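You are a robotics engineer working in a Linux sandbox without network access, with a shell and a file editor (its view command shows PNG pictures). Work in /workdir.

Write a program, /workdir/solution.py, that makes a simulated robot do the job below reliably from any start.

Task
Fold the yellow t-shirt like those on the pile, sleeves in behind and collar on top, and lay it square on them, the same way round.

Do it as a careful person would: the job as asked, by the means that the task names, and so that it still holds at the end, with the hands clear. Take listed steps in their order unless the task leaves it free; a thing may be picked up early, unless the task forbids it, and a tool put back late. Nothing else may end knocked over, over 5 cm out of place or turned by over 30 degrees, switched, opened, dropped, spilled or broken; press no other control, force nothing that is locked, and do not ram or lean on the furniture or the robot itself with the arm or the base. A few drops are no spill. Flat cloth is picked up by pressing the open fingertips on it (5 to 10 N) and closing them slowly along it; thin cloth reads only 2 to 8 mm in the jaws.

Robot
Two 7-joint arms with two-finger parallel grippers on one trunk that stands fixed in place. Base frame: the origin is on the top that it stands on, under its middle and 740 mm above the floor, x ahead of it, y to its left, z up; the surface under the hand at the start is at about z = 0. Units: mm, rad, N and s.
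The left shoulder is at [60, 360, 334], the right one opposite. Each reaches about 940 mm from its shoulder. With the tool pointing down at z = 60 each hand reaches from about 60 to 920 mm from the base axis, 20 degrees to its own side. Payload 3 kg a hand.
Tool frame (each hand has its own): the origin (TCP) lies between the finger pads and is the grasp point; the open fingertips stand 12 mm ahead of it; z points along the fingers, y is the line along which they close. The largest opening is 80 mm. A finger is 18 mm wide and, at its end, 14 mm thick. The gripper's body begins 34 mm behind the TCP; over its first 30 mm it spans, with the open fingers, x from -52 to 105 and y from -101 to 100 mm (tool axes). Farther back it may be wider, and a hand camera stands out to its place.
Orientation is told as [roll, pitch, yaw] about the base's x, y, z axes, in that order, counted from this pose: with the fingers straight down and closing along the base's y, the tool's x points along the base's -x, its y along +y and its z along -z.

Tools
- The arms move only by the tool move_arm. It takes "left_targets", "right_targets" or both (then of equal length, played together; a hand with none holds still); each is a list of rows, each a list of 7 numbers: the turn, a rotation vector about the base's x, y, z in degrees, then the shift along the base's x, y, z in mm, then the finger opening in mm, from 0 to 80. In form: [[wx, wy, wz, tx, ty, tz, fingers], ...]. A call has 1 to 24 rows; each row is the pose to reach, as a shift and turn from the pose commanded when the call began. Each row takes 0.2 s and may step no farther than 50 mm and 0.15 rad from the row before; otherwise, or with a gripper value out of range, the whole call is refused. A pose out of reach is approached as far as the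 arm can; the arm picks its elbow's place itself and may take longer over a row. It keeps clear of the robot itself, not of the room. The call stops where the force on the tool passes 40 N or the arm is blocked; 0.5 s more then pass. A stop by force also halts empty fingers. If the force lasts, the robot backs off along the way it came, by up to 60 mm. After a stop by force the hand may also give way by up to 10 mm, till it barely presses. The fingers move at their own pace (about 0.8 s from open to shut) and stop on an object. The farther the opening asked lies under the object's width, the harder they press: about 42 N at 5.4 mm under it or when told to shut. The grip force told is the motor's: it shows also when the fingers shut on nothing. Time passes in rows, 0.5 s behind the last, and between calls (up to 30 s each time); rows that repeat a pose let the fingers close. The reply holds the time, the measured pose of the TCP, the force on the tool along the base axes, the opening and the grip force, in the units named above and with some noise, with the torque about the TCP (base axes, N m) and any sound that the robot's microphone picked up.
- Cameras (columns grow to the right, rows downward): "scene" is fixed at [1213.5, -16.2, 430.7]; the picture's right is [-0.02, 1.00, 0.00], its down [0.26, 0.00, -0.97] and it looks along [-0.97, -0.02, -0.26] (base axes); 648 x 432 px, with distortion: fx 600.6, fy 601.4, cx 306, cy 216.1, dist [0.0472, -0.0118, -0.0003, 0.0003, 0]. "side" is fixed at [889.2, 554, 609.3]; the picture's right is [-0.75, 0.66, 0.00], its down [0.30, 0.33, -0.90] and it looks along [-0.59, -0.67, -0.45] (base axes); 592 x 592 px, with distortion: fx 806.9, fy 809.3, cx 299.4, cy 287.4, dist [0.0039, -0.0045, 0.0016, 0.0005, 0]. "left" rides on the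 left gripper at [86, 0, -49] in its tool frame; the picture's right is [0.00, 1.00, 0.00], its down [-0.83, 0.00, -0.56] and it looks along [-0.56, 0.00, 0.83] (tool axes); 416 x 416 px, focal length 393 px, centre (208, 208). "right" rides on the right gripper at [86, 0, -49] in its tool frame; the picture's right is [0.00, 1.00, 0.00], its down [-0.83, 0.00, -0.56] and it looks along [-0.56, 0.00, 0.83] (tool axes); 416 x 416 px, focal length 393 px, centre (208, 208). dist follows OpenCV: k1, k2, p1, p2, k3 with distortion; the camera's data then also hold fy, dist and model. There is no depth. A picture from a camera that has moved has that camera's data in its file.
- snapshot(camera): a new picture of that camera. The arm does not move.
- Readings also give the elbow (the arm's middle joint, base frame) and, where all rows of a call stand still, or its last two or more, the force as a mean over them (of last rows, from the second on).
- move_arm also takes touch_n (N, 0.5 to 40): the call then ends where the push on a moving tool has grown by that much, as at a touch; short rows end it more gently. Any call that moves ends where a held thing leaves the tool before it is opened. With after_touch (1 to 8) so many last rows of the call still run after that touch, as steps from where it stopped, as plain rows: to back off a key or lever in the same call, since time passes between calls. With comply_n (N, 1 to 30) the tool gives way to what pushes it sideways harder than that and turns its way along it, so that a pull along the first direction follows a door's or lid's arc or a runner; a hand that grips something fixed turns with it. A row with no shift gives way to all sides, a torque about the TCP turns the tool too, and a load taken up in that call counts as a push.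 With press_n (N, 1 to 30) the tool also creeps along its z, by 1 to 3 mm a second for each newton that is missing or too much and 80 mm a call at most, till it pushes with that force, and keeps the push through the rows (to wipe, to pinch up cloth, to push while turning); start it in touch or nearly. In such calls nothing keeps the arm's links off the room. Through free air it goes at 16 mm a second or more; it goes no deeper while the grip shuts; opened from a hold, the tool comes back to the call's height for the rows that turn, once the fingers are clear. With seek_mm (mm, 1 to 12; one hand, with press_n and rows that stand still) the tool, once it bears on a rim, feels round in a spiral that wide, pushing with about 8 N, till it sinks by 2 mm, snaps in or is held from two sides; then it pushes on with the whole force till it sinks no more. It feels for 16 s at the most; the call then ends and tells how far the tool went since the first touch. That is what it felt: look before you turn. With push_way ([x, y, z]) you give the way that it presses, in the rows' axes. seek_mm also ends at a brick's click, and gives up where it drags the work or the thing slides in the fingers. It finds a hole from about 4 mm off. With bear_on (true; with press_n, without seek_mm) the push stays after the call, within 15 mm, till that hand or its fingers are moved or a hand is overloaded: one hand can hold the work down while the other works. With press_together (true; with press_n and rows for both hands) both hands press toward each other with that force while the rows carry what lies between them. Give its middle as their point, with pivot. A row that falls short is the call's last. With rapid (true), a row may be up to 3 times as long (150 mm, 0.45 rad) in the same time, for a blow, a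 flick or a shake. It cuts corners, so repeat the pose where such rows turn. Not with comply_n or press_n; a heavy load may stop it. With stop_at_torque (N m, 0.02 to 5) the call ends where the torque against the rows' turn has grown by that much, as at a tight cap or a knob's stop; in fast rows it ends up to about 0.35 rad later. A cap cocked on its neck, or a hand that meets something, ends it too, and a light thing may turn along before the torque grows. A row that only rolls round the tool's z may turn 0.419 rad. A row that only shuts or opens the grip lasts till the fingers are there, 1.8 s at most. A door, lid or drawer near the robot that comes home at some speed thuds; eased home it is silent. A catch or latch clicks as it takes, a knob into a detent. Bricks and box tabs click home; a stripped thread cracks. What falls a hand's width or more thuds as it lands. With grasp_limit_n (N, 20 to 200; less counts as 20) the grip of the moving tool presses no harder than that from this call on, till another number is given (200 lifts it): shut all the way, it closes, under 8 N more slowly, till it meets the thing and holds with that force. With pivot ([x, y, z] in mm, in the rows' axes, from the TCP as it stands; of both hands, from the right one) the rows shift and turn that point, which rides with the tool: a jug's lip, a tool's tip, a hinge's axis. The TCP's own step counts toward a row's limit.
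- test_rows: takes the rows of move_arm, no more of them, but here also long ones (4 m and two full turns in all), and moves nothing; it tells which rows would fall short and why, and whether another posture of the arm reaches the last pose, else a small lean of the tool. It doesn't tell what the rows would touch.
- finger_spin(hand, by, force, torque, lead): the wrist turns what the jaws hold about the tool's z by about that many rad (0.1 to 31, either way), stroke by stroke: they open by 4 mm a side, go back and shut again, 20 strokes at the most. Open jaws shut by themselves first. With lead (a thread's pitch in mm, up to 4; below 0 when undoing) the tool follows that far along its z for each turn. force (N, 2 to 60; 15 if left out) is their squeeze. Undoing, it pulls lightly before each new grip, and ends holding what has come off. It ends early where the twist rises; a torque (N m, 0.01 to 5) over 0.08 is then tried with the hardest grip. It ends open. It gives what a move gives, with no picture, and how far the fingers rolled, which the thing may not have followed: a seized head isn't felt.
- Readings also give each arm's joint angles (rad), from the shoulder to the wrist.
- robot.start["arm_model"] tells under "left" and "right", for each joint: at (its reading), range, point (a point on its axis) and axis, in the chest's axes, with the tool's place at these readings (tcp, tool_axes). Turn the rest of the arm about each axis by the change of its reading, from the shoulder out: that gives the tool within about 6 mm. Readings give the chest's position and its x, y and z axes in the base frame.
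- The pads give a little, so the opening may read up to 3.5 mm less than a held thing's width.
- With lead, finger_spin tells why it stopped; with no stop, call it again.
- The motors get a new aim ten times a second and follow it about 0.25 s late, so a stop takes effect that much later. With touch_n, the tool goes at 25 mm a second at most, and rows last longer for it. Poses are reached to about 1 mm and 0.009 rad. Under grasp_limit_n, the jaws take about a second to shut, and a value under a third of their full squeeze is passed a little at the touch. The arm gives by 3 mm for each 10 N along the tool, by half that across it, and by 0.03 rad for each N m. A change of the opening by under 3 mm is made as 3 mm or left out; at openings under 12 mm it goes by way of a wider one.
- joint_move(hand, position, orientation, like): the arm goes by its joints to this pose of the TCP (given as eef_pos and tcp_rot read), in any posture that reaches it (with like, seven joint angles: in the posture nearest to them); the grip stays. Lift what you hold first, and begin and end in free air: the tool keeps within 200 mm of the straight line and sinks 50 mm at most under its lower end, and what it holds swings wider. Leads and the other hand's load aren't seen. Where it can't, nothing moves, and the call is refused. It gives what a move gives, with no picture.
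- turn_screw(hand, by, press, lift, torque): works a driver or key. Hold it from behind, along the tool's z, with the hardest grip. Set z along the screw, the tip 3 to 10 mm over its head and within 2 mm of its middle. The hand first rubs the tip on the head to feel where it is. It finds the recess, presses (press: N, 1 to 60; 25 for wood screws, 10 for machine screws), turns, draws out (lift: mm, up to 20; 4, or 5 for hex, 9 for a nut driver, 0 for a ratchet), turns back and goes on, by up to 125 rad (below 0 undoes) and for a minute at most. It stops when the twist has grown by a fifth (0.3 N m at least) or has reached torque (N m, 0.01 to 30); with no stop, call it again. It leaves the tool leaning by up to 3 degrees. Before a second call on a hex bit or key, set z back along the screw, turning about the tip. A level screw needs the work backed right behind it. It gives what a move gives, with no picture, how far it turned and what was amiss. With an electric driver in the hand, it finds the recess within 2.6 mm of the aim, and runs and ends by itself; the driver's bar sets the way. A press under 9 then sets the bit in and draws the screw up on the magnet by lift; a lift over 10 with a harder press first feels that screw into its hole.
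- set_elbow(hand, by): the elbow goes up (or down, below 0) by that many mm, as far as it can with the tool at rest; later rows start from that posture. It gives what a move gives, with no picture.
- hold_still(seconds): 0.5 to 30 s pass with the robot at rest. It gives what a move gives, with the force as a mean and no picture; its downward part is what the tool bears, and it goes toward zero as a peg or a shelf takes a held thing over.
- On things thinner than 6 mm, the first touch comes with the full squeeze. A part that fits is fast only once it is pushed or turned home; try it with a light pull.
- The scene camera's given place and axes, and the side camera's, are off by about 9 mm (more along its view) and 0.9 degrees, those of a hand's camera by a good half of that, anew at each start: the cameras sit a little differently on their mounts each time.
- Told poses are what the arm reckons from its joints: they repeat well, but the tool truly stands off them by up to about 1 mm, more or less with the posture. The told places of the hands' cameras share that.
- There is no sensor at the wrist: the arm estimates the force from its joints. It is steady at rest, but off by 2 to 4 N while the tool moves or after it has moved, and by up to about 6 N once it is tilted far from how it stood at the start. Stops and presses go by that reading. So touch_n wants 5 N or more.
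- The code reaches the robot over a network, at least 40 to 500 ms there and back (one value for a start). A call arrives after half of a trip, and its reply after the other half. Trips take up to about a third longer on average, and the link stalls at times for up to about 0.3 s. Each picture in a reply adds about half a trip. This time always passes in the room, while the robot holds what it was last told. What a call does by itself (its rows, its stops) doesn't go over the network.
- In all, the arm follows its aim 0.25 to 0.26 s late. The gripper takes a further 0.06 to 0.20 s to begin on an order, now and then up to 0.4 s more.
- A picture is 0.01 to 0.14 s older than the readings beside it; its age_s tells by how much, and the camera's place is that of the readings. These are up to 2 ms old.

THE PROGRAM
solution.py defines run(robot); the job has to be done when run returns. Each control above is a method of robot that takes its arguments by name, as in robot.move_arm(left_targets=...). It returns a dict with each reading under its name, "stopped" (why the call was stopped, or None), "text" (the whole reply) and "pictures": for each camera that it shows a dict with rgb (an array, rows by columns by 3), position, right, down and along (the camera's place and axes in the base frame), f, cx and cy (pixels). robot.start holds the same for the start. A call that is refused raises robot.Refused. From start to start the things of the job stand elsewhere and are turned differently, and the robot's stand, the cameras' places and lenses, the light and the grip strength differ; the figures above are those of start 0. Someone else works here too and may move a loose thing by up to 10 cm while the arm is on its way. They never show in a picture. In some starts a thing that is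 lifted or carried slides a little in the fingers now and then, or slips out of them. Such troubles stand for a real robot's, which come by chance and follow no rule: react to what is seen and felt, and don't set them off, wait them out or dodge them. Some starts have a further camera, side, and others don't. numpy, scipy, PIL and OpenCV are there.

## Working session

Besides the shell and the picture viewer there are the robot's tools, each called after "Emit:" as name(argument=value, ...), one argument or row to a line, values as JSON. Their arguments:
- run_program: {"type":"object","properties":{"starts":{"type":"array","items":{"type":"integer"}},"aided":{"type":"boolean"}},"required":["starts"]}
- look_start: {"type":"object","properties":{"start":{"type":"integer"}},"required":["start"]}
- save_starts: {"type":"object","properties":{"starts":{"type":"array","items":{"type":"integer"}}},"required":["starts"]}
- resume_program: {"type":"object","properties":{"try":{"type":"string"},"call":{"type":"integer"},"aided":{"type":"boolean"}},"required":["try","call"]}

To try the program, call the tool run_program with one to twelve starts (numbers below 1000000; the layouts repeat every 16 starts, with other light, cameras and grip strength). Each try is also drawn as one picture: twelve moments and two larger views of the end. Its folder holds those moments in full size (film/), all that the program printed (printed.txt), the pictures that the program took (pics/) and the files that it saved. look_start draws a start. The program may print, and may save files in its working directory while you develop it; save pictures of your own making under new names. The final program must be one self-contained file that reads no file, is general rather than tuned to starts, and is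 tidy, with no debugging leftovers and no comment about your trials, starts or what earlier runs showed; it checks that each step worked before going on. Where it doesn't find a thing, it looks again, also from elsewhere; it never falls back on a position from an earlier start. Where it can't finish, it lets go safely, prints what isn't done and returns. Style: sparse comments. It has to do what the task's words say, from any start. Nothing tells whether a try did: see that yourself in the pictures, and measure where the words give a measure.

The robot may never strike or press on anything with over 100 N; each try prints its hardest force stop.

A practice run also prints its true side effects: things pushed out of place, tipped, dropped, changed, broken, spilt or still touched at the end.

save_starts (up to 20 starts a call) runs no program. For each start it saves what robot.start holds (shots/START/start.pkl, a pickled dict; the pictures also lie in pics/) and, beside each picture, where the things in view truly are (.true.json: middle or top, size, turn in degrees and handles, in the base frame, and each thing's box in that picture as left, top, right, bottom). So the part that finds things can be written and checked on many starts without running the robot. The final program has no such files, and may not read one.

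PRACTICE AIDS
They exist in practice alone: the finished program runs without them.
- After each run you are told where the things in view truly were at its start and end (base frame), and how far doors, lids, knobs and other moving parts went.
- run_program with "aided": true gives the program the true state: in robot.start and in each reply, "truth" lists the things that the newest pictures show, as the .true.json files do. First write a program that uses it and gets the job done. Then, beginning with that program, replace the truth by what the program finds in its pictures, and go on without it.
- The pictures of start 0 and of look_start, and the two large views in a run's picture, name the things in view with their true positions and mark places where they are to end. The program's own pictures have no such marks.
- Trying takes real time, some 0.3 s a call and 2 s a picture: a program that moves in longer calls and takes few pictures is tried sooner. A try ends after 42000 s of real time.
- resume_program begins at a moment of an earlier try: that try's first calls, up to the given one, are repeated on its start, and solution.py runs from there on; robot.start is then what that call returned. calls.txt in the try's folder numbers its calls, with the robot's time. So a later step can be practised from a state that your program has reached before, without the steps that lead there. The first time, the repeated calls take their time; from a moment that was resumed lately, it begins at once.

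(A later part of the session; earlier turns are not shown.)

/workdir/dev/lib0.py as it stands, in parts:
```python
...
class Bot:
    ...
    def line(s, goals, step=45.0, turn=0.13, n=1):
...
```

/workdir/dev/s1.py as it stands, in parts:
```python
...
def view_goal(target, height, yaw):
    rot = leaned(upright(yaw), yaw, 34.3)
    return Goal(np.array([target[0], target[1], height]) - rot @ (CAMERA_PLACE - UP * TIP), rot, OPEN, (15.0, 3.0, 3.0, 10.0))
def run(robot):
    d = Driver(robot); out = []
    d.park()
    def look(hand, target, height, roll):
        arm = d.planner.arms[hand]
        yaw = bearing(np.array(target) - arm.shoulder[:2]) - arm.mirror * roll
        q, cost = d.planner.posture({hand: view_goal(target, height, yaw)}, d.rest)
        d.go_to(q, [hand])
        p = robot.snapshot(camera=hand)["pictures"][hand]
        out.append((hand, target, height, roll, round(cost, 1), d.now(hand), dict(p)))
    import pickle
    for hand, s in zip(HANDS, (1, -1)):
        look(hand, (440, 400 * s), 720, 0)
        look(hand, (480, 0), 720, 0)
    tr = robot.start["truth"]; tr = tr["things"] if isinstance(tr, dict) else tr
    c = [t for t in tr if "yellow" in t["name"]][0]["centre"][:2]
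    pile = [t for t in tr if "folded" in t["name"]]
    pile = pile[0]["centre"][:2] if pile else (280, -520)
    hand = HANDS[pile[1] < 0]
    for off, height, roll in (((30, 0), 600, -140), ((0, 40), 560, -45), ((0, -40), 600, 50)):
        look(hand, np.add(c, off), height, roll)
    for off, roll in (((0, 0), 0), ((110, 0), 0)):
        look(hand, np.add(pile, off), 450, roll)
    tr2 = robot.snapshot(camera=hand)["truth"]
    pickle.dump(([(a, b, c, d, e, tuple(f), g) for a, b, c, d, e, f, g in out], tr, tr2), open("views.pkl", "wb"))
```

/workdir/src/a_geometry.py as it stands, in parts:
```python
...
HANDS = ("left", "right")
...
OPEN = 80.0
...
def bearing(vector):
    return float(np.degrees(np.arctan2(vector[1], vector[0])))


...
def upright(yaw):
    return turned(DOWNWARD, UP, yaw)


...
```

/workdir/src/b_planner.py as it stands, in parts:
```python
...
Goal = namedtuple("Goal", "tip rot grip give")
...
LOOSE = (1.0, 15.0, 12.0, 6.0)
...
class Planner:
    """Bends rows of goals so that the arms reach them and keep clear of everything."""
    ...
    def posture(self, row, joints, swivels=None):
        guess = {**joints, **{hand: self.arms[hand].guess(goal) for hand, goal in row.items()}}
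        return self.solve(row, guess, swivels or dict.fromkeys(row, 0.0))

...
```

```bash
cd /workdir && sed -i 's/look(hand, (480, 0), 720, 0)/look(hand, (430, 0), 650, -60)/' dev/s1.py && cat src/a_geometry.py src/b_planner.py src/c_driver.py dev/s1.py > solution.py && cat > /tmp/t.py <<'E'
import pickle,sys
sys.path.insert(0,'/workdir')
from solution import *
st=pickle.load(open('shots/0/start.pkl','rb'))
P=Planner(st)
J={h:np.array(st[h+"_joint angles"]) for h in HANDS}
for hand, side in zip(HANDS, (1, -1)):
    goal = Goal(np.array([400.0, 430.0 * side, 340.0]), upright(0), OPEN, LOOSE)
    J = P.posture({hand: goal}, J)[0]
for target,height in (((440,-400),720),((430,0),650),((430,0),600),((300,0),600)):
  for roll in (-170,-140,-100,-60,-30,0,30,60):
    hand='right';arm=P.arms[hand]
    yaw = bearing(np.array(target) - arm.shoulder[:2]) - arm.mirror * roll
    q,c=P.posture({hand:view_goal(target,height,yaw)},J)
    print(target,height,roll,round(c,1),np.round(q[hand],1))
E
python3 /tmp/t.py
```

```text
(440, -400) 720 -170 0.0 [-0.  -0.9 -0.   2.3 -0.2  1.2 -2.9]
(440, -400) 720 -140 0.0 [ 0.3 -0.8  0.   2.1 -0.5  1.5 -2.1]
(440, -400) 720 -100 0.0 [ 0.3 -0.4  0.   1.8 -0.6  1.9 -1.4]
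(440, -400) 720 -60 0.0 [ 0.2 -0.1  0.   1.4 -0.5  2.2 -0.9]
(440, -400) 720 -30 0.0 [ 0.1  0.1  0.   1.1 -0.3  2.5 -0.5]
(440, -400) 720 0 0.0 [-0.1  0.2 -0.   1.   0.   2.6  0. ]
(440, -400) 720 30 0.0 [-0.3  0.1 -0.   1.1  0.3  2.5  0.5]
(440, -400) 720 60 0.0 [-0.4 -0.1 -0.   1.4  0.5  2.2  0.9]
(430, 0) 650 -170 0.0 [ 0.8 -0.6  0.   2.3 -0.2  0.9 -2.8]
(430, 0) 650 -140 0.0 [ 1.  -0.5 -0.   2.1 -0.5  1.2 -2.1]
(430, 0) 650 -100 0.0 [ 1.1 -0.1 -0.   1.7 -0.6  1.6 -1.4]
(430, 0) 650 -60 0.0 [ 1.1  0.3 -0.   1.1 -0.5  2.1 -1. ]
(430, 0) 650 -30 1.0 [ 1.   0.6 -0.1  0.6 -0.3  2.5 -0.6]
(430, 0) 650 0 5.6 [ 0.8  0.6 -0.   0.6  0.   2.5 -0. ]
(430, 0) 650 30 0.9 [0.6 0.6 0.1 0.6 0.3 2.5 0.6]
(430, 0) 650 60 0.0 [0.5 0.3 0.  1.1 0.5 2.1 1. ]
(430, 0) 600 -170 0.0 [ 0.8 -0.6 -0.   2.4 -0.2  0.8 -2.8]
(430, 0) 600 -140 0.0 [ 1.  -0.5 -0.   2.2 -0.5  1.  -2. ]
(430, 0) 600 -100 0.0 [ 1.1 -0.2 -0.   1.8 -0.6  1.5 -1.4]
(430, 0) 600 -60 0.0 [ 1.   0.2 -0.   1.3 -0.5  2.  -0.9]
(430, 0) 600 -30 0.0 [ 0.9  0.5 -0.   0.9 -0.3  2.3 -0.5]
(430, 0) 600 0 0.1 [0.8 0.6 0.  0.6 0.  2.5 0. ]
(430, 0) 600 30 0.0 [0.6 0.5 0.  0.9 0.3 2.3 0.5]
(430, 0) 600 60 0.0 [0.5 0.2 0.  1.3 0.5 2.  0.9]
(300, 0) 600 -170 0.0 [ 1.  -0.9 -0.   2.6 -0.2  0.9 -2.8]
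(300, 0) 600 -140 0.0 [ 1.2 -0.7 -0.   2.4 -0.5  1.1 -2. ]
(300, 0) 600 -100 2.9 [ 1.5 -0.4 -0.2  2.1 -0.6  1.6 -1.3]
(300, 0) 600 -60 0.0 [ 1.3 -0.1 -0.   1.7 -0.4  1.9 -0.8]
(300, 0) 600 -30 0.0 [ 1.1  0.1 -0.   1.4 -0.2  2.1 -0.4]
(300, 0) 600 0 0.0 [1.  0.2 0.  1.3 0.  2.2 0. ]
(300, 0) 600 30 0.0 [0.8 0.1 0.  1.4 0.2 2.1 0.4]
(300, 0) 600 60 0.0 [ 0.7 -0.1  0.   1.7  0.4  1.9  0.8]
```

Emit:
run_program(
  starts=[0,1,2,3,4,5,6,7,8,9,10,11],
  aided=true,
)

```text
start 0: the program ran to its end; ended at 34 s after 22 calls; force stops 0; side effects: none; picture: runs/012_start0/film.png
truly, at the start (base frame, mm): yellow t-shirt middle [302.0, -37.0, 2.0], its own corners (two of the hem, then the upper outer ends) [[298.0, -291.0, 2.0], [58.0, -109.0, 2.0], [180.0, 183.0, 3.0], [546.0, -95.0, 3.0]], the middle of its top edge [411.0, 107.0, 2.0], 100% lying open; folded t-shirt middle [476.0, -429.0, 30.0], turned -80.0 degrees; folded t-shirt middle [474.0, -425.0, 10.0], turned -82.0 degrees
truly, at the end (base frame, mm): yellow t-shirt middle [302.0, -37.0, 2.0], its own corners (two of the hem, then the upper outer ends) [[298.0, -291.0, 2.0], [58.0, -109.0, 2.0], [180.0, 183.0, 3.0], [546.0, -95.0, 3.0]], the middle of its top edge [411.0, 107.0, 2.0], 100% lying open; folded t-shirt middle [476.0, -429.0, 30.0], turned -80.0 degrees; folded t-shirt middle [474.0, -425.0, 10.0], turned -82.0 degrees

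start 1: the program ran to its end; ended at 37 s after 22 calls; force stops 0; side effects: none; picture: runs/012_start1/film.png
truly, at the start (base frame, mm): yellow t-shirt middle [396.0, -105.0, 2.0], its own corners (two of the hem, then the upper outer ends) [[161.0, -202.0, 2.0], [233.0, 90.0, 2.0], [549.0, 94.0, 3.0], [439.0, -353.0, 3.0]], the middle of its top edge [571.0, -148.0, 2.0], 100% lying open; folded t-shirt middle [279.0, -448.0, 30.0], turned -90.0 degrees; folded t-shirt middle [284.0, -443.0, 10.0], turned -93.0 degrees
truly, at the end (base frame, mm): yellow t-shirt middle [396.0, -105.0, 2.0], its own corners (two of the hem, then the upper outer ends) [[161.0, -202.0, 2.0], [233.0, 90.0, 2.0], [549.0, 94.0, 3.0], [439.0, -353.0, 3.0]], the middle of its top edge [571.0, -148.0, 2.0], 100% lying open; folded t-shirt middle [279.0, -448.0, 30.0], turned -90.0 degrees; folded t-shirt middle [284.0, -443.0, 10.0], turned -93.0 degrees

start 2: the program ran to its end; ended at 35 s after 22 calls; force stops 0; side effects: none; picture: runs/012_start2/film.png
truly, at the start (base frame, mm): yellow t-shirt middle [273.0, -49.0, 2.0], its own corners (two of the hem, then the upper outer ends) [[317.0, -299.0, 2.0], [47.0, -166.0, 3.0], [111.0, 144.0, 3.0], [524.0, -60.0, 3.0]], the middle of its top edge [353.0, 113.0, 2.0], 100% lying open; folded t-shirt middle [491.0, -379.0, 30.0], turned -22.0 degrees; folded t-shirt middle [485.0, -370.0, 10.0], turned -24.0 degrees
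truly, at the end (base frame, mm): yellow t-shirt middle [273.0, -49.0, 2.0], its own corners (two of the hem, then the upper outer ends) [[317.0, -299.0, 2.0], [47.0, -166.0, 3.0], [111.0, 144.0, 3.0], [524.0, -60.0, 3.0]], the middle of its top edge [353.0, 113.0, 2.0], 100% lying open; folded t-shirt middle [491.0, -379.0, 30.0], turned -22.0 degrees; folded t-shirt middle [485.0, -370.0, 10.0], turned -24.0 degrees

start 3: the program ran to its end; ended at 43 s after 23 calls; force stops 0; side effects: none; picture: runs/012_start3/film.png
truly, at the start (base frame, mm): yellow t-shirt middle [277.0, 1.0, 2.0], its own corners (two of the hem, then the upper outer ends) [[463.0, 175.0, 2.0], [498.0, -124.0, 3.0], [204.0, -239.0, 3.0], [150.0, 218.0, 3.0]], the middle of its top edge [98.0, -20.0, 2.0], 100% lying open; folded t-shirt middle [402.0, 322.0, 30.0], turned 67.0 degrees; folded t-shirt middle [399.0, 320.0, 10.0], turned 64.0 degrees
truly, at the end (base frame, mm): yellow t-shirt middle [277.0, 1.0, 2.0], its own corners (two of the hem, then the upper outer ends) [[463.0, 175.0, 2.0], [498.0, -124.0, 3.0], [204.0, -239.0, 3.0], [150.0, 218.0, 3.0]], the middle of its top edge [98.0, -20.0, 2.0], 100% lying open; folded t-shirt middle [402.0, 322.0, 30.0], turned 67.0 degrees; folded t-shirt middle [399.0, 320.0, 10.0], turned 64.0 degrees

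start 4: the program ran to its end; ended at 44 s after 22 calls; force stops 0; side effects: none; picture: runs/012_start4/film.png
truly, at the start (base frame, mm): yellow t-shirt middle [411.0, -51.0, 2.0], its own corners (two of the hem, then the upper outer ends) [[253.0, -250.0, 2.0], [173.0, 40.0, 3.0], [447.0, 198.0, 3.0], [569.0, -246.0, 3.0]], the middle of its top edge [584.0, -3.0, 2.0], 100% lying open; folded t-shirt middle [279.0, -441.0, 30.0], turned -58.0 degrees; folded t-shirt middle [279.0, -436.0, 10.0], turned -61.0 degrees
truly, at the end (base frame, mm): yellow t-shirt middle [411.0, -51.0, 2.0], its own corners (two of the hem, then the upper outer ends) [[253.0, -250.0, 2.0], [173.0, 40.0, 3.0], [447.0, 198.0, 3.0], [569.0, -246.0, 3.0]], the middle of its top edge [584.0, -3.0, 2.0], 100% lying open; folded t-shirt middle [279.0, -441.0, 30.0], turned -58.0 degrees; folded t-shirt middle [279.0, -436.0, 10.0], turned -61.0 degrees

start 5: the program ran to its end; ended at 35 s after 22 calls; force stops 0; side effects: none; picture: runs/012_start5/film.png
truly, at the start (base frame, mm): yellow t-shirt middle [424.0, -41.0, 2.0], its own corners (two of the hem, then the upper outer ends) [[243.0, -220.0, 2.0], [199.0, 78.0, 3.0], [490.0, 201.0, 3.0], [557.0, -254.0, 3.0]], the middle of its top edge [602.0, -15.0, 2.0], 100% lying open; folded t-shirt middle [316.0, -510.0, 30.0], turned -112.0 degrees; folded t-shirt middle [319.0, -507.0, 10.0], turned -114.0 degrees
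truly, at the end (base frame, mm): yellow t-shirt middle [424.0, -41.0, 2.0], its own corners (two of the hem, then the upper outer ends) [[243.0, -220.0, 2.0], [199.0, 78.0, 3.0], [490.0, 201.0, 3.0], [557.0, -254.0, 3.0]], the middle of its top edge [602.0, -15.0, 2.0], 100% lying open; folded t-shirt middle [316.0, -510.0, 30.0], turned -112.0 degrees; folded t-shirt middle [319.0, -507.0, 10.0], turned -114.0 degrees

start 6: the program ran to its end; ended at 39 s after 22 calls; force stops 0; side effects: none; picture: runs/012_start6/film.png
truly, at the start (base frame, mm): yellow t-shirt middle [431.0, 19.0, 2.0], its own corners (two of the hem, then the upper outer ends) [[265.0, -174.0, 2.0], [197.0, 119.0, 3.0], [477.0, 266.0, 3.0], [581.0, -182.0, 3.0]], the middle of its top edge [606.0, 60.0, 2.0], 100% lying open; folded t-shirt middle [391.0, -389.0, 30.0], turned -77.0 degrees; folded t-shirt middle [395.0, -379.0, 10.0], turned -79.0 degrees
truly, at the end (base frame, mm): yellow t-shirt middle [431.0, 19.0, 2.0], its own corners (two of the hem, then the upper outer ends) [[265.0, -174.0, 2.0], [197.0, 119.0, 3.0], [477.0, 266.0, 3.0], [581.0, -182.0, 3.0]], the middle of its top edge [606.0, 60.0, 2.0], 100% lying open; folded t-shirt middle [391.0, -389.0, 30.0], turned -77.0 degrees; folded t-shirt middle [395.0, -379.0, 10.0], turned -79.0 degrees

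start 7: the program ran to its end; ended at 41 s after 22 calls; force stops 0; side effects: none; picture: runs/012_start7/film.png
truly, at the start (base frame, mm): yellow t-shirt middle [353.0, 19.0, 2.0], its own corners (two of the hem, then the upper outer ends) [[159.0, -145.0, 2.0], [138.0, 155.0, 3.0], [438.0, 256.0, 3.0], [470.0, -203.0, 3.0]], the middle of its top edge [532.0, 32.0, 2.0], 100% lying open; folded t-shirt middle [340.0, -435.0, 30.0], turned -68.0 degrees; folded t-shirt middle [342.0, -424.0, 10.0], turned -71.0 degrees
truly, at the end (base frame, mm): yellow t-shirt middle [353.0, 19.0, 2.0], its own corners (two of the hem, then the upper outer ends) [[159.0, -145.0, 2.0], [138.0, 155.0, 3.0], [438.0, 256.0, 3.0], [470.0, -203.0, 3.0]], the middle of its top edge [532.0, 32.0, 2.0], 100% lying open; folded t-shirt middle [340.0, -435.0, 30.0], turned -68.0 degrees; folded t-shirt middle [342.0, -424.0, 10.0], turned -71.0 degrees

start 8: the program ran to its end; ended at 41 s after 23 calls; force stops 0; side effects: none; picture: runs/012_start8/film.png
truly, at the start (base frame, mm): yellow t-shirt middle [263.0, -52.0, 2.0], its own corners (two of the hem, then the upper outer ends) [[501.0, 38.0, 2.0], [420.0, -252.0, 3.0], [104.0, -246.0, 3.0], [228.0, 197.0, 3.0]], the middle of its top edge [90.0, -3.0, 2.0], 100% lying open; folded t-shirt middle [430.0, 268.0, 30.0], turned 84.0 degrees; folded t-shirt middle [425.0, 264.0, 10.0], turned 81.0 degrees
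truly, at the end (base frame, mm): yellow t-shirt middle [263.0, -52.0, 2.0], its own corners (two of the hem, then the upper outer ends) [[501.0, 38.0, 2.0], [420.0, -252.0, 3.0], [104.0, -246.0, 3.0], [228.0, 197.0, 3.0]], the middle of its top edge [90.0, -3.0, 2.0], 100% lying open; folded t-shirt middle [430.0, 268.0, 30.0], turned 84.0 degrees; folded t-shirt middle [425.0, 264.0, 10.0], turned 81.0 degrees

start 9: the program ran to its end; ended at 42 s after 23 calls; force stops 0; side effects: none; picture: runs/012_start9/film.png
truly, at the start (base frame, mm): yellow t-shirt middle [319.0, -53.0, 2.0], its own corners (two of the hem, then the upper outer ends) [[559.0, 30.0, 2.0], [469.0, -258.0, 3.0], [153.0, -242.0, 3.0], [291.0, 197.0, 3.0]], the middle of its top edge [147.0, 1.0, 2.0], 100% lying open; folded t-shirt middle [440.0, 273.0, 30.0], turned 83.0 degrees; folded t-shirt middle [436.0, 269.0, 10.0], turned 80.0 degrees
truly, at the end (base frame, mm): yellow t-shirt middle [319.0, -53.0, 2.0], its own corners (two of the hem, then the upper outer ends) [[559.0, 30.0, 2.0], [469.0, -258.0, 3.0], [153.0, -242.0, 3.0], [291.0, 197.0, 3.0]], the middle of its top edge [147.0, 1.0, 2.0], 100% lying open; folded t-shirt middle [440.0, 273.0, 30.0], turned 83.0 degrees; folded t-shirt middle [436.0, 269.0, 10.0], turned 80.0 degrees

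start 10: the program ran to its end; ended at 33 s after 22 calls; force stops 0; side effects: none; picture: runs/012_start10/film.png
truly, at the start (base frame, mm): yellow t-shirt middle [370.0, -83.0, 2.0], its own corners (two of the hem, then the upper outer ends) [[268.0, -316.0, 2.0], [117.0, -55.0, 3.0], [343.0, 167.0, 3.0], [573.0, -231.0, 3.0]], the middle of its top edge [526.0, 7.0, 2.0], 100% lying open; folded t-shirt middle [253.0, -545.0, 30.0], turned -115.0 degrees; folded t-shirt middle [255.0, -543.0, 10.0], turned -118.0 degrees
truly, at the end (base frame, mm): yellow t-shirt middle [370.0, -83.0, 2.0], its own corners (two of the hem, then the upper outer ends) [[268.0, -316.0, 2.0], [117.0, -55.0, 3.0], [343.0, 167.0, 3.0], [573.0, -231.0, 3.0]], the middle of its top edge [526.0, 7.0, 2.0], 100% lying open; folded t-shirt middle [253.0, -545.0, 30.0], turned -115.0 degrees; folded t-shirt middle [255.0, -543.0, 10.0], turned -118.0 degrees

start 11: the program ran to its end; ended at 39 s after 22 calls; force stops 0; side effects: none; picture: runs/012_start11/film.png
truly, at the start (base frame, mm): yellow t-shirt middle [297.0, -39.0, 2.0], its own corners (two of the hem, then the upper outer ends) [[112.0, -214.0, 2.0], [75.0, 85.0, 3.0], [369.0, 202.0, 3.0], [426.0, -255.0, 3.0]], the middle of its top edge [475.0, -17.0, 2.0], 100% lying open; folded t-shirt middle [285.0, -442.0, 30.0], turned -62.0 degrees; folded t-shirt middle [287.0, -434.0, 10.0], turned -65.0 degrees
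truly, at the end (base frame, mm): yellow t-shirt middle [297.0, -39.0, 2.0], its own corners (two of the hem, then the upper outer ends) [[112.0, -214.0, 2.0], [75.0, 85.0, 3.0], [369.0, 202.0, 3.0], [426.0, -255.0, 3.0]], the middle of its top edge [475.0, -17.0, 2.0], 100% lying open; folded t-shirt middle [285.0, -442.0, 30.0], turned -62.0 degrees; folded t-shirt middle [287.0, -434.0, 10.0], turned -65.0 degrees
```

Emit:
run_program(
  starts=[12,13,14,15],
  aided=true,
)

```text
start 12: the program ran to its end; ended at 39 s after 22 calls; force stops 0; side effects: none; picture: runs/013_start12/film.png
truly, at the start (base frame, mm): yellow t-shirt middle [296.0, -41.0, 2.0], its own corners (two of the hem, then the upper outer ends) [[135.0, -238.0, 2.0], [60.0, 54.0, 3.0], [336.0, 207.0, 3.0], [451.0, -239.0, 3.0]], the middle of its top edge [470.0, 4.0, 2.0], 100% lying open
truly, at the end (base frame, mm): yellow t-shirt middle [296.0, -41.0, 2.0], its own corners (two of the hem, then the upper outer ends) [[135.0, -238.0, 2.0], [60.0, 54.0, 3.0], [336.0, 207.0, 3.0], [451.0, -239.0, 3.0]], the middle of its top edge [470.0, 4.0, 2.0], 100% lying open; folded t-shirt middle [281.0, -464.0, 30.0], turned -57.0 degrees; folded t-shirt middle [281.0, -459.0, 10.0], turned -60.0 degrees

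start 13: the program ran to its end; ended at 34 s after 22 calls; force stops 0; side effects: none; picture: runs/013_start13/film.png
truly, at the start (base frame, mm): yellow t-shirt middle [369.0, 47.0, 2.0], its own corners (two of the hem, then the upper outer ends) [[206.0, -148.0, 2.0], [133.0, 144.0, 3.0], [411.0, 295.0, 3.0], [522.0, -152.0, 3.0]], the middle of its top edge [543.0, 91.0, 2.0], 100% lying open; folded t-shirt middle [467.0, -354.0, 30.0], turned -125.0 degrees; folded t-shirt middle [468.0, -350.0, 10.0], turned -128.0 degrees
truly, at the end (base frame, mm): yellow t-shirt middle [369.0, 47.0, 2.0], its own corners (two of the hem, then the upper outer ends) [[206.0, -148.0, 2.0], [133.0, 144.0, 3.0], [411.0, 295.0, 3.0], [522.0, -152.0, 3.0]], the middle of its top edge [543.0, 91.0, 2.0], 100% lying open; folded t-shirt middle [467.0, -354.0, 30.0], turned -125.0 degrees; folded t-shirt middle [468.0, -350.0, 10.0], turned -128.0 degrees

start 14: the program ran to its end; ended at 35 s after 22 calls; force stops 0; side effects: none; picture: runs/013_start14/film.png
truly, at the start (base frame, mm): yellow t-shirt middle [380.0, -3.0, 2.0], its own corners (two of the hem, then the upper outer ends) [[139.0, -82.0, 2.0], [234.0, 204.0, 3.0], [549.0, 183.0, 3.0], [404.0, -254.0, 3.0]], the middle of its top edge [551.0, -60.0, 2.0], 100% lying open; folded t-shirt middle [325.0, -410.0, 30.0], turned -66.0 degrees; folded t-shirt middle [326.0, -400.0, 10.0], turned -69.0 degrees
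truly, at the end (base frame, mm): yellow t-shirt middle [380.0, -3.0, 2.0], its own corners (two of the hem, then the upper outer ends) [[139.0, -82.0, 2.0], [234.0, 204.0, 3.0], [549.0, 183.0, 3.0], [404.0, -254.0, 3.0]], the middle of its top edge [551.0, -60.0, 2.0], 100% lying open; folded t-shirt middle [325.0, -410.0, 30.0], turned -66.0 degrees; folded t-shirt middle [326.0, -400.0, 10.0], turned -69.0 degrees

start 15: the program ran to its end; ended at 35 s after 22 calls; force stops 0; side effects: none; picture: runs/013_start15/film.png
truly, at the start (base frame, mm): yellow t-shirt middle [326.0, -101.0, 2.0], its own corners (two of the hem, then the upper outer ends) [[213.0, -328.0, 2.0], [75.0, -60.0, 3.0], [311.0, 150.0, 3.0], [521.0, -260.0, 3.0]], the middle of its top edge [487.0, -19.0, 2.0], 100% lying open; folded t-shirt middle [344.0, -564.0, 30.0], turned -50.0 degrees; folded t-shirt middle [343.0, -563.0, 10.0], turned -53.0 degrees
truly, at the end (base frame, mm): yellow t-shirt middle [326.0, -101.0, 2.0], its own corners (two of the hem, then the upper outer ends) [[213.0, -328.0, 2.0], [75.0, -60.0, 3.0], [311.0, 150.0, 3.0], [521.0, -260.0, 3.0]], the middle of its top edge [487.0, -19.0, 2.0], 100% lying open; folded t-shirt middle [344.0, -564.0, 30.0], turned -50.0 degrees; folded t-shirt middle [343.0, -563.0, 10.0], turned -53.0 degrees
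```

```bash
cd /workdir && mkdir -p data && for s in $(seq 0 11); do cp runs/012_start$s/views.pkl data/v$s.pkl; done; for s in 12 13 14 15; do cp runs/013_start$s/views.pkl data/v$s.pkl; done; ls runs/012_start0 runs/012_start0/pics; cat runs/012_start0/calls.txt; cat > /tmp/t.py <<'E'
import pickle,sys,cv2,numpy as np
sys.path.insert(0,'/workdir')
from solution import *
for grp in range(4):
    rows=[]
    for s in range(grp*4,grp*4+4):
        v,tr,tr2=pickle.load(open(f'data/v{s}.pkl','rb'))
        rows.append(np.hstack([cv2.resize(x[6]['rgb'],(220,220),interpolation=cv2.INTER_AREA) for x in v]))
        if s==0: print(v[0][6].keys(), [x[:5] for x in v])
    cv2.imwrite(f'view/g{grp}.png',np.vstack(rows)[...,::-1])
E
python3 /tmp/t.py; cat dev/geo.py
```

```text
runs/012_start0:
calls.txt
film
film.png
pics
printed.txt
solution.py
views.pkl

runs/012_start0/pics:
000_left.json
000_left.png
000_right.json
000_right.png
000_scene.json
000_scene.png
000_side.json
000_side.png
005_left.json
005_left.png
007_left.json
007_left.png
011_right.json
011_right.png
014_right.json
014_right.png
016_right.json
016_right.png
019_right.json
019_right.png
021_right.json
021_right.png
024_right.json
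024_right.png
026_right.json
026_right.png
027_right.json
027_right.png
1 2.2 s joint_move
2 3.5 s joint_move
3 7.0 s joint_move
4 7.2 s snapshot
5 9.8 s joint_move
6 9.9 s snapshot
7 13.2 s joint_move
8 16.8 s joint_move
9 16.9 s snapshot
10 19.6 s joint_move
11 19.7 s snapshot
12 22.7 s joint_move
13 22.8 s snapshot
14 25.5 s joint_move
15 25.6 s snapshot
16 28.2 s joint_move
17 28.3 s snapshot
18 31.1 s joint_move
19 31.2 s snapshot
20 33.7 s joint_move
21 33.8 s snapshot
22 34.0 s snapshot
dict_keys(['position', 'right', 'down', 'along', 'f', 'cx', 'cy', 'age_s', 'rgb']) [('left', (440, 400), 720, 0, np.float64(0.0)), ('left', (430, 0), 650, -60, np.float64(0.0)), ('right', (440, -400), 720, 0, np.float64(0.0)), ('right', (430, 0), 650, -60, np.float64(0.0)), ('right', array([332., -37.]), 600, -140, np.float64(0.0)), ('right', array([302.,   3.]), 560, -45, np.float64(0.0)), ('right', array([302., -77.]), 600, 50, np.float64(0.0)), ('right', array([ 476., -429.]), 450, 0, np.float64(0.0)), ('right', array([ 586., -429.]), 450, 0, np.float64(0.0))]
import numpy as np, cv2, pickle
def project(p, P):
    d = np.asarray(P, float) - p["position"]
    x, y, z = d @ p["right"], d @ p["down"], d @ p["along"]
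    z = np.where(z > 1, z, np.nan)
    x, y = x / z, y / z
    if "dist" in p:
        k1, k2, p1, p2, k3 = p["dist"][:5]
        r = x * x + y * y; r = np.where(r < 1.0, r, np.nan); g = 1 + r * (k1 + r * (k2 + r * k3))
        x, y = x * g + 2 * p1 * x * y + p2 * (r + 2 * x * x), y * g + p1 * (r + 2 * y * y) + 2 * p2 * x * y
    return np.stack([p["cx"] + p["f"] * x, p["cy"] + p.get("fy", p["f"]) * y], -1)
def ortho(p, o, d, ur, vr, z=0, s=1.0):
    # up = +u, left = +v
    d = np.array(d, float); d /= np.linalg.norm(d); n = np.array([-d[1], d[0]])
    U, V = np.meshgrid(np.arange(ur[1], ur[0], -s), np.arange(vr[1], vr[0], -s), indexing="ij")
    P = np.dstack([o[0] + U * d[0] + V * n[0], o[1] + U * d[1] + V * n[1], np.full(U.shape, float(z))])
    uv = np.nan_to_num(project(p, P), nan=-99).astype(np.float32) - 0.5
    return cv2.remap(p["rgb"], uv[..., 0], uv[..., 1], cv2.INTER_LINEAR)
def grid(im, ur, vr, s=1.0, step=100):
    im = im.copy(); o = im.copy()
    for u in range(-1000, 1001, step):
        r = int((ur[1] - u) / s); cv2.line(o, (0, r), (im.shape[1], r), (255, 255, 255), 1); cv2.putText(im, str(u), (2, r - 2), 0, 0.35, (255, 0, 255), 1)
        c = int((vr[1] - u) / s); cv2.line(o, (c, 0), (c, im.shape[0]), (255, 255, 255), 1); cv2.putText(im, str(u), (c + 2, 10), 0, 0.35, (255, 0, 255), 1)
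    return cv2.addWeighted(im, 0.75, o, 0.25, 0)
```

View /workdir/view/g0.png

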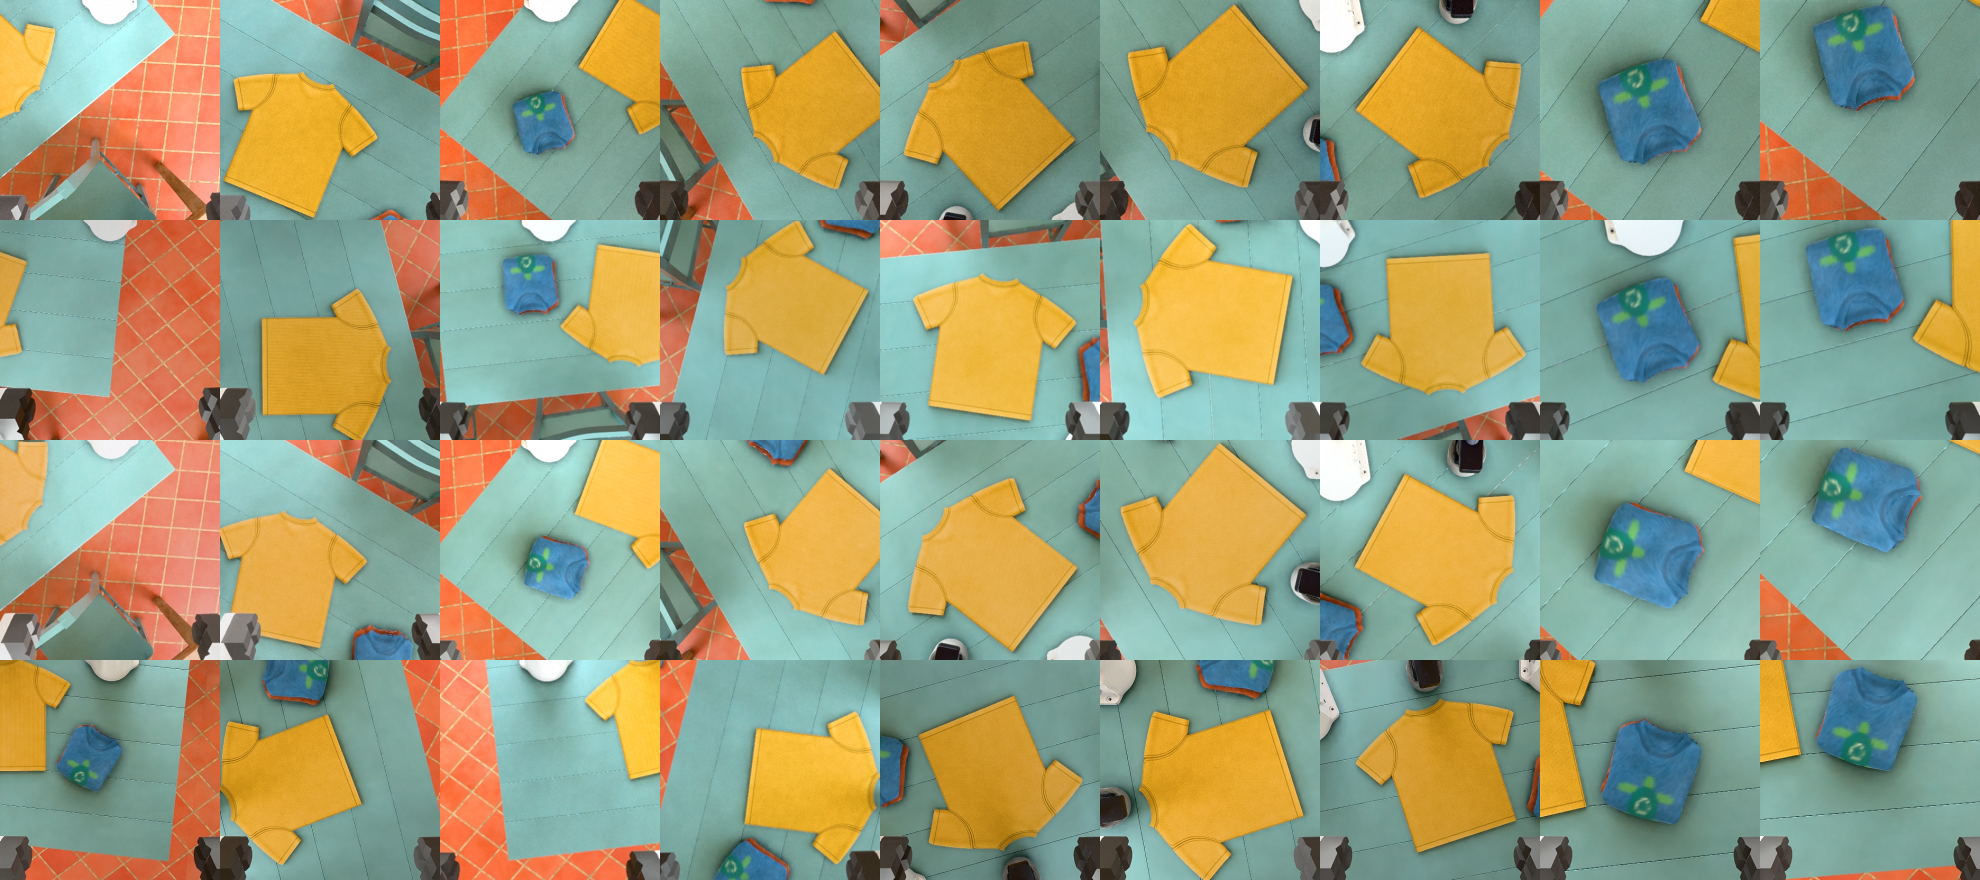

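```bash
cd /workdir && cat > /tmp/t.py <<'E'
import pickle,sys,cv2,numpy as np
sys.path.insert(0,'/workdir')
from solution import *
rows=[]
for s in range(4,16):
    v,tr,tr2=pickle.load(open(f'data/v{s}.pkl','rb'))
    rows.append(np.vstack([cv2.resize(v[i][6]['rgb'],(160,160),interpolation=cv2.INTER_AREA) for i in (0,2,3,4,5,7)]))
cv2.imwrite(f'view/a.png',np.hstack(rows)[...,::-1])
E
python3 /tmp/t.py
```

```text
(no output)
```

View /workdir/view/a.png

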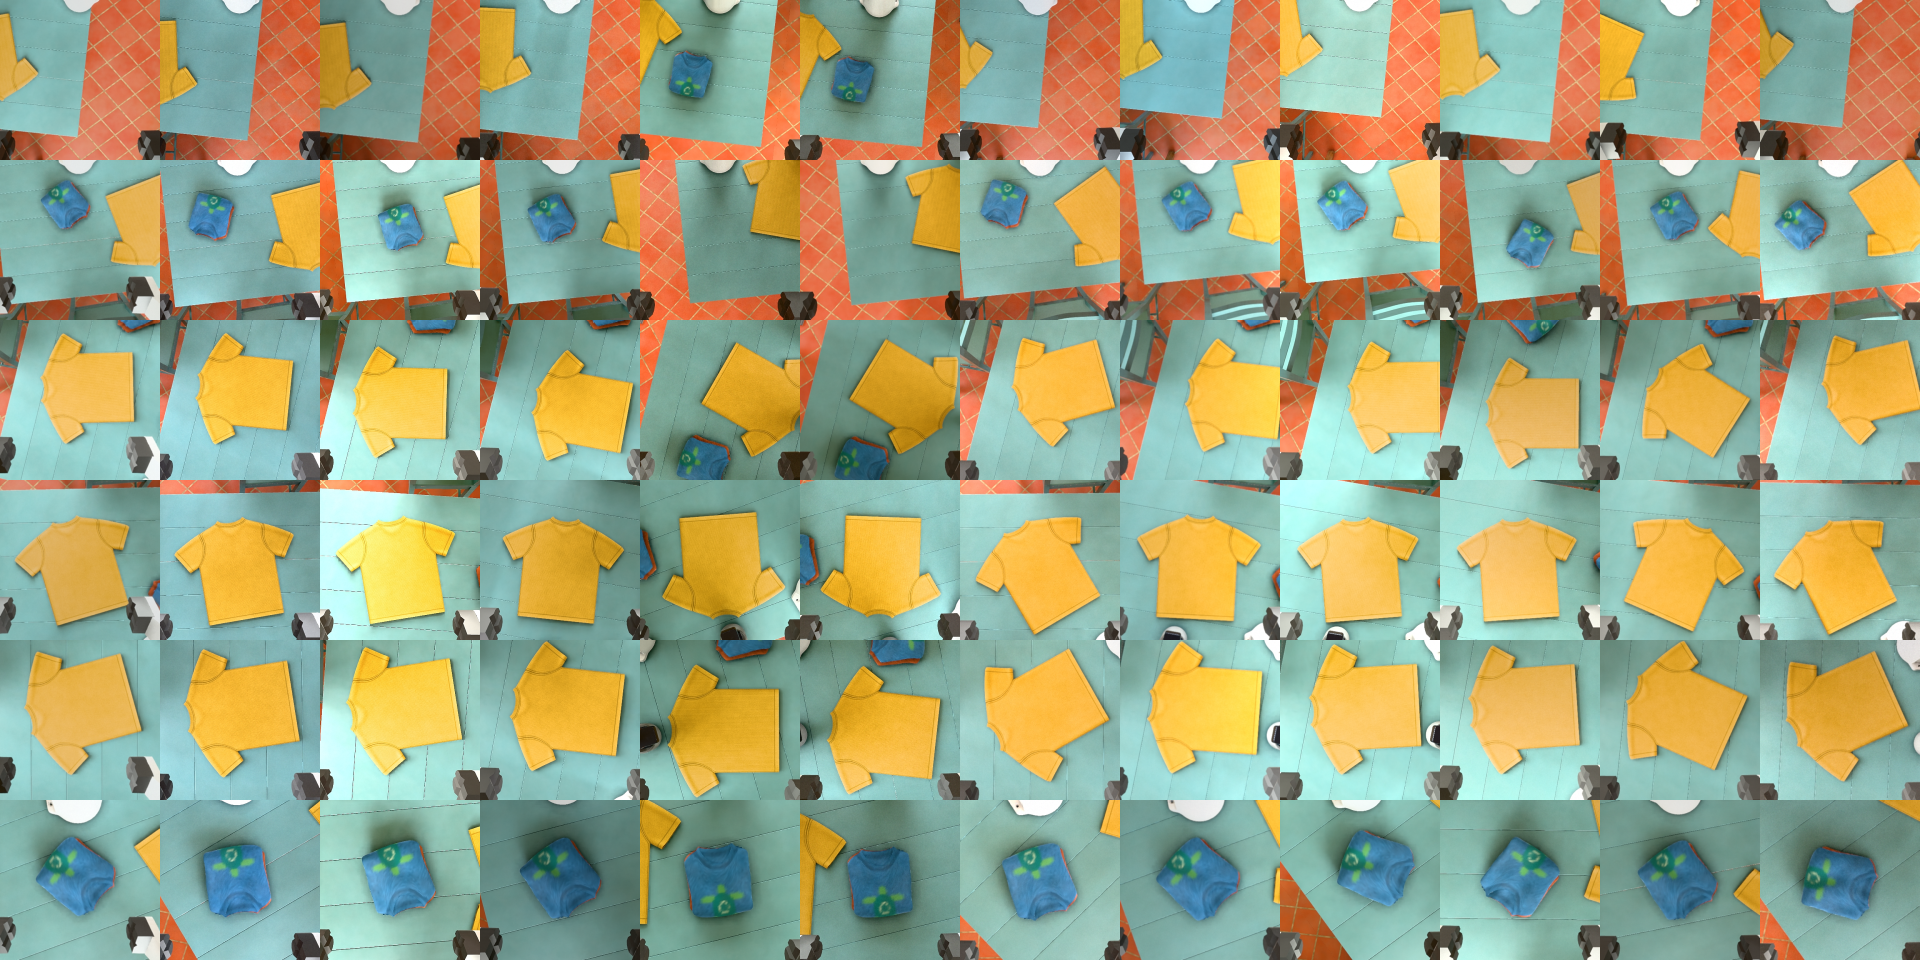

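```bash
cd /workdir && cat > /tmp/t.py <<'E'
import pickle,sys,cv2,numpy as np
sys.path.insert(0,'/workdir'); sys.path.insert(0,'/workdir/dev')
from solution import *
from geo import *
import matplotlib
E
python3 /tmp/t.py; cat > /tmp/t.py <<'E'
import pickle,sys,cv2,numpy as np
sys.path.insert(0,'/workdir'); sys.path.insert(0,'/workdir/dev')
from solution import *
from geo import *
H=np.zeros((2,400,400)); 
tiles=[]
for s in range(16):
    v,tr,tr2=pickle.load(open(f'data/v{s}.pkl','rb'))
    for x in v:
        im=cv2.GaussianBlur(x[6]['rgb'].astype(np.float32),(0,0),1.0)[:340]+4
        c=np.dstack([np.log(im[...,0]/im[...,1]),np.log(im[...,2]/im[...,1])]).reshape(-1,2)
        cool=c[c[:,0]<-0.05]
        t=np.median(cool,0)
        for k,cc in enumerate((c,c-t)):
            H[k]+=np.histogram2d(cc[:,1],cc[:,0],400,[[-2.5,1.5],[-2,2]])[0]
        if x is v[0] or x is v[2]: print(s,x[0],np.round(t,2),end=' | ')
    print()
out=[]
for h in H:
    im=cv2.applyColorMap((np.log1p(h)/np.log1p(h.max())*255).astype(np.uint8),cv2.COLORMAP_JET)
    im=cv2.resize(im,(800,800),interpolation=cv2.INTER_NEAREST)
    for k in range(0,800,100):
        cv2.line(im,(k,0),(k,800),(255,255,255),1);cv2.line(im,(0,k),(800,k),(255,255,255),1)
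        cv2.putText(im,str(k/200-2),(k+2,12),0,.4,(255,255,255));cv2.putText(im,str(k/200-2.5),(2,k-2),0,.4,(255,255,255))
    out.append(im)
cv2.imwrite('view/a.png',np.hstack(out))
E
python3 /tmp/t.py
```

```text
0 left [-0.3  -0.01] | 0 right [-0.27 -0.08] | 
1 left [-0.29 -0.04] | 1 right [-0.32 -0.05] | 
2 left [-0.27 -0.02] | 2 right [-0.28 -0.07] | 
3 left [-0.26 -0.08] | 3 right [-0.31 -0.03] | 
4 left [-0.33 -0.02] | 4 right [-0.31 -0.05] | 
5 left [-0.34  0.01] | 5 right [-0.31 -0.  ] | 
6 left [-0.31 -0.04] | 6 right [-0.28 -0.07] | 
7 left [-0.34 -0.02] | 7 right [-0.31 -0.05] | 
8 left [-0.32 -0.1 ] | 8 right [-0.3  -0.09] | 
9 left [-0.3  -0.07] | 9 right [-0.3  -0.07] | 
10 left [-0.32 -0.01] | 10 right [-0.26 -0.07] | 
11 left [-0.41  0.05] | 11 right [-0.3  -0.05] | 
12 left [-0.25 -0.07] | 12 right [-0.32 -0.07] | 
13 left [-0.35 -0.04] | 13 right [-0.3  -0.07] | 
14 left [-0.31 -0.06] | 14 right [-0.28 -0.08] | 
15 left [-0.32 -0.04] | 15 right [-0.26 -0.06] | Traceback (most recent call last):
  File "/tmp/t.py", line 5, in <module>
    import matplotlib
ModuleNotFoundError: No module named 'matplotlib'
```

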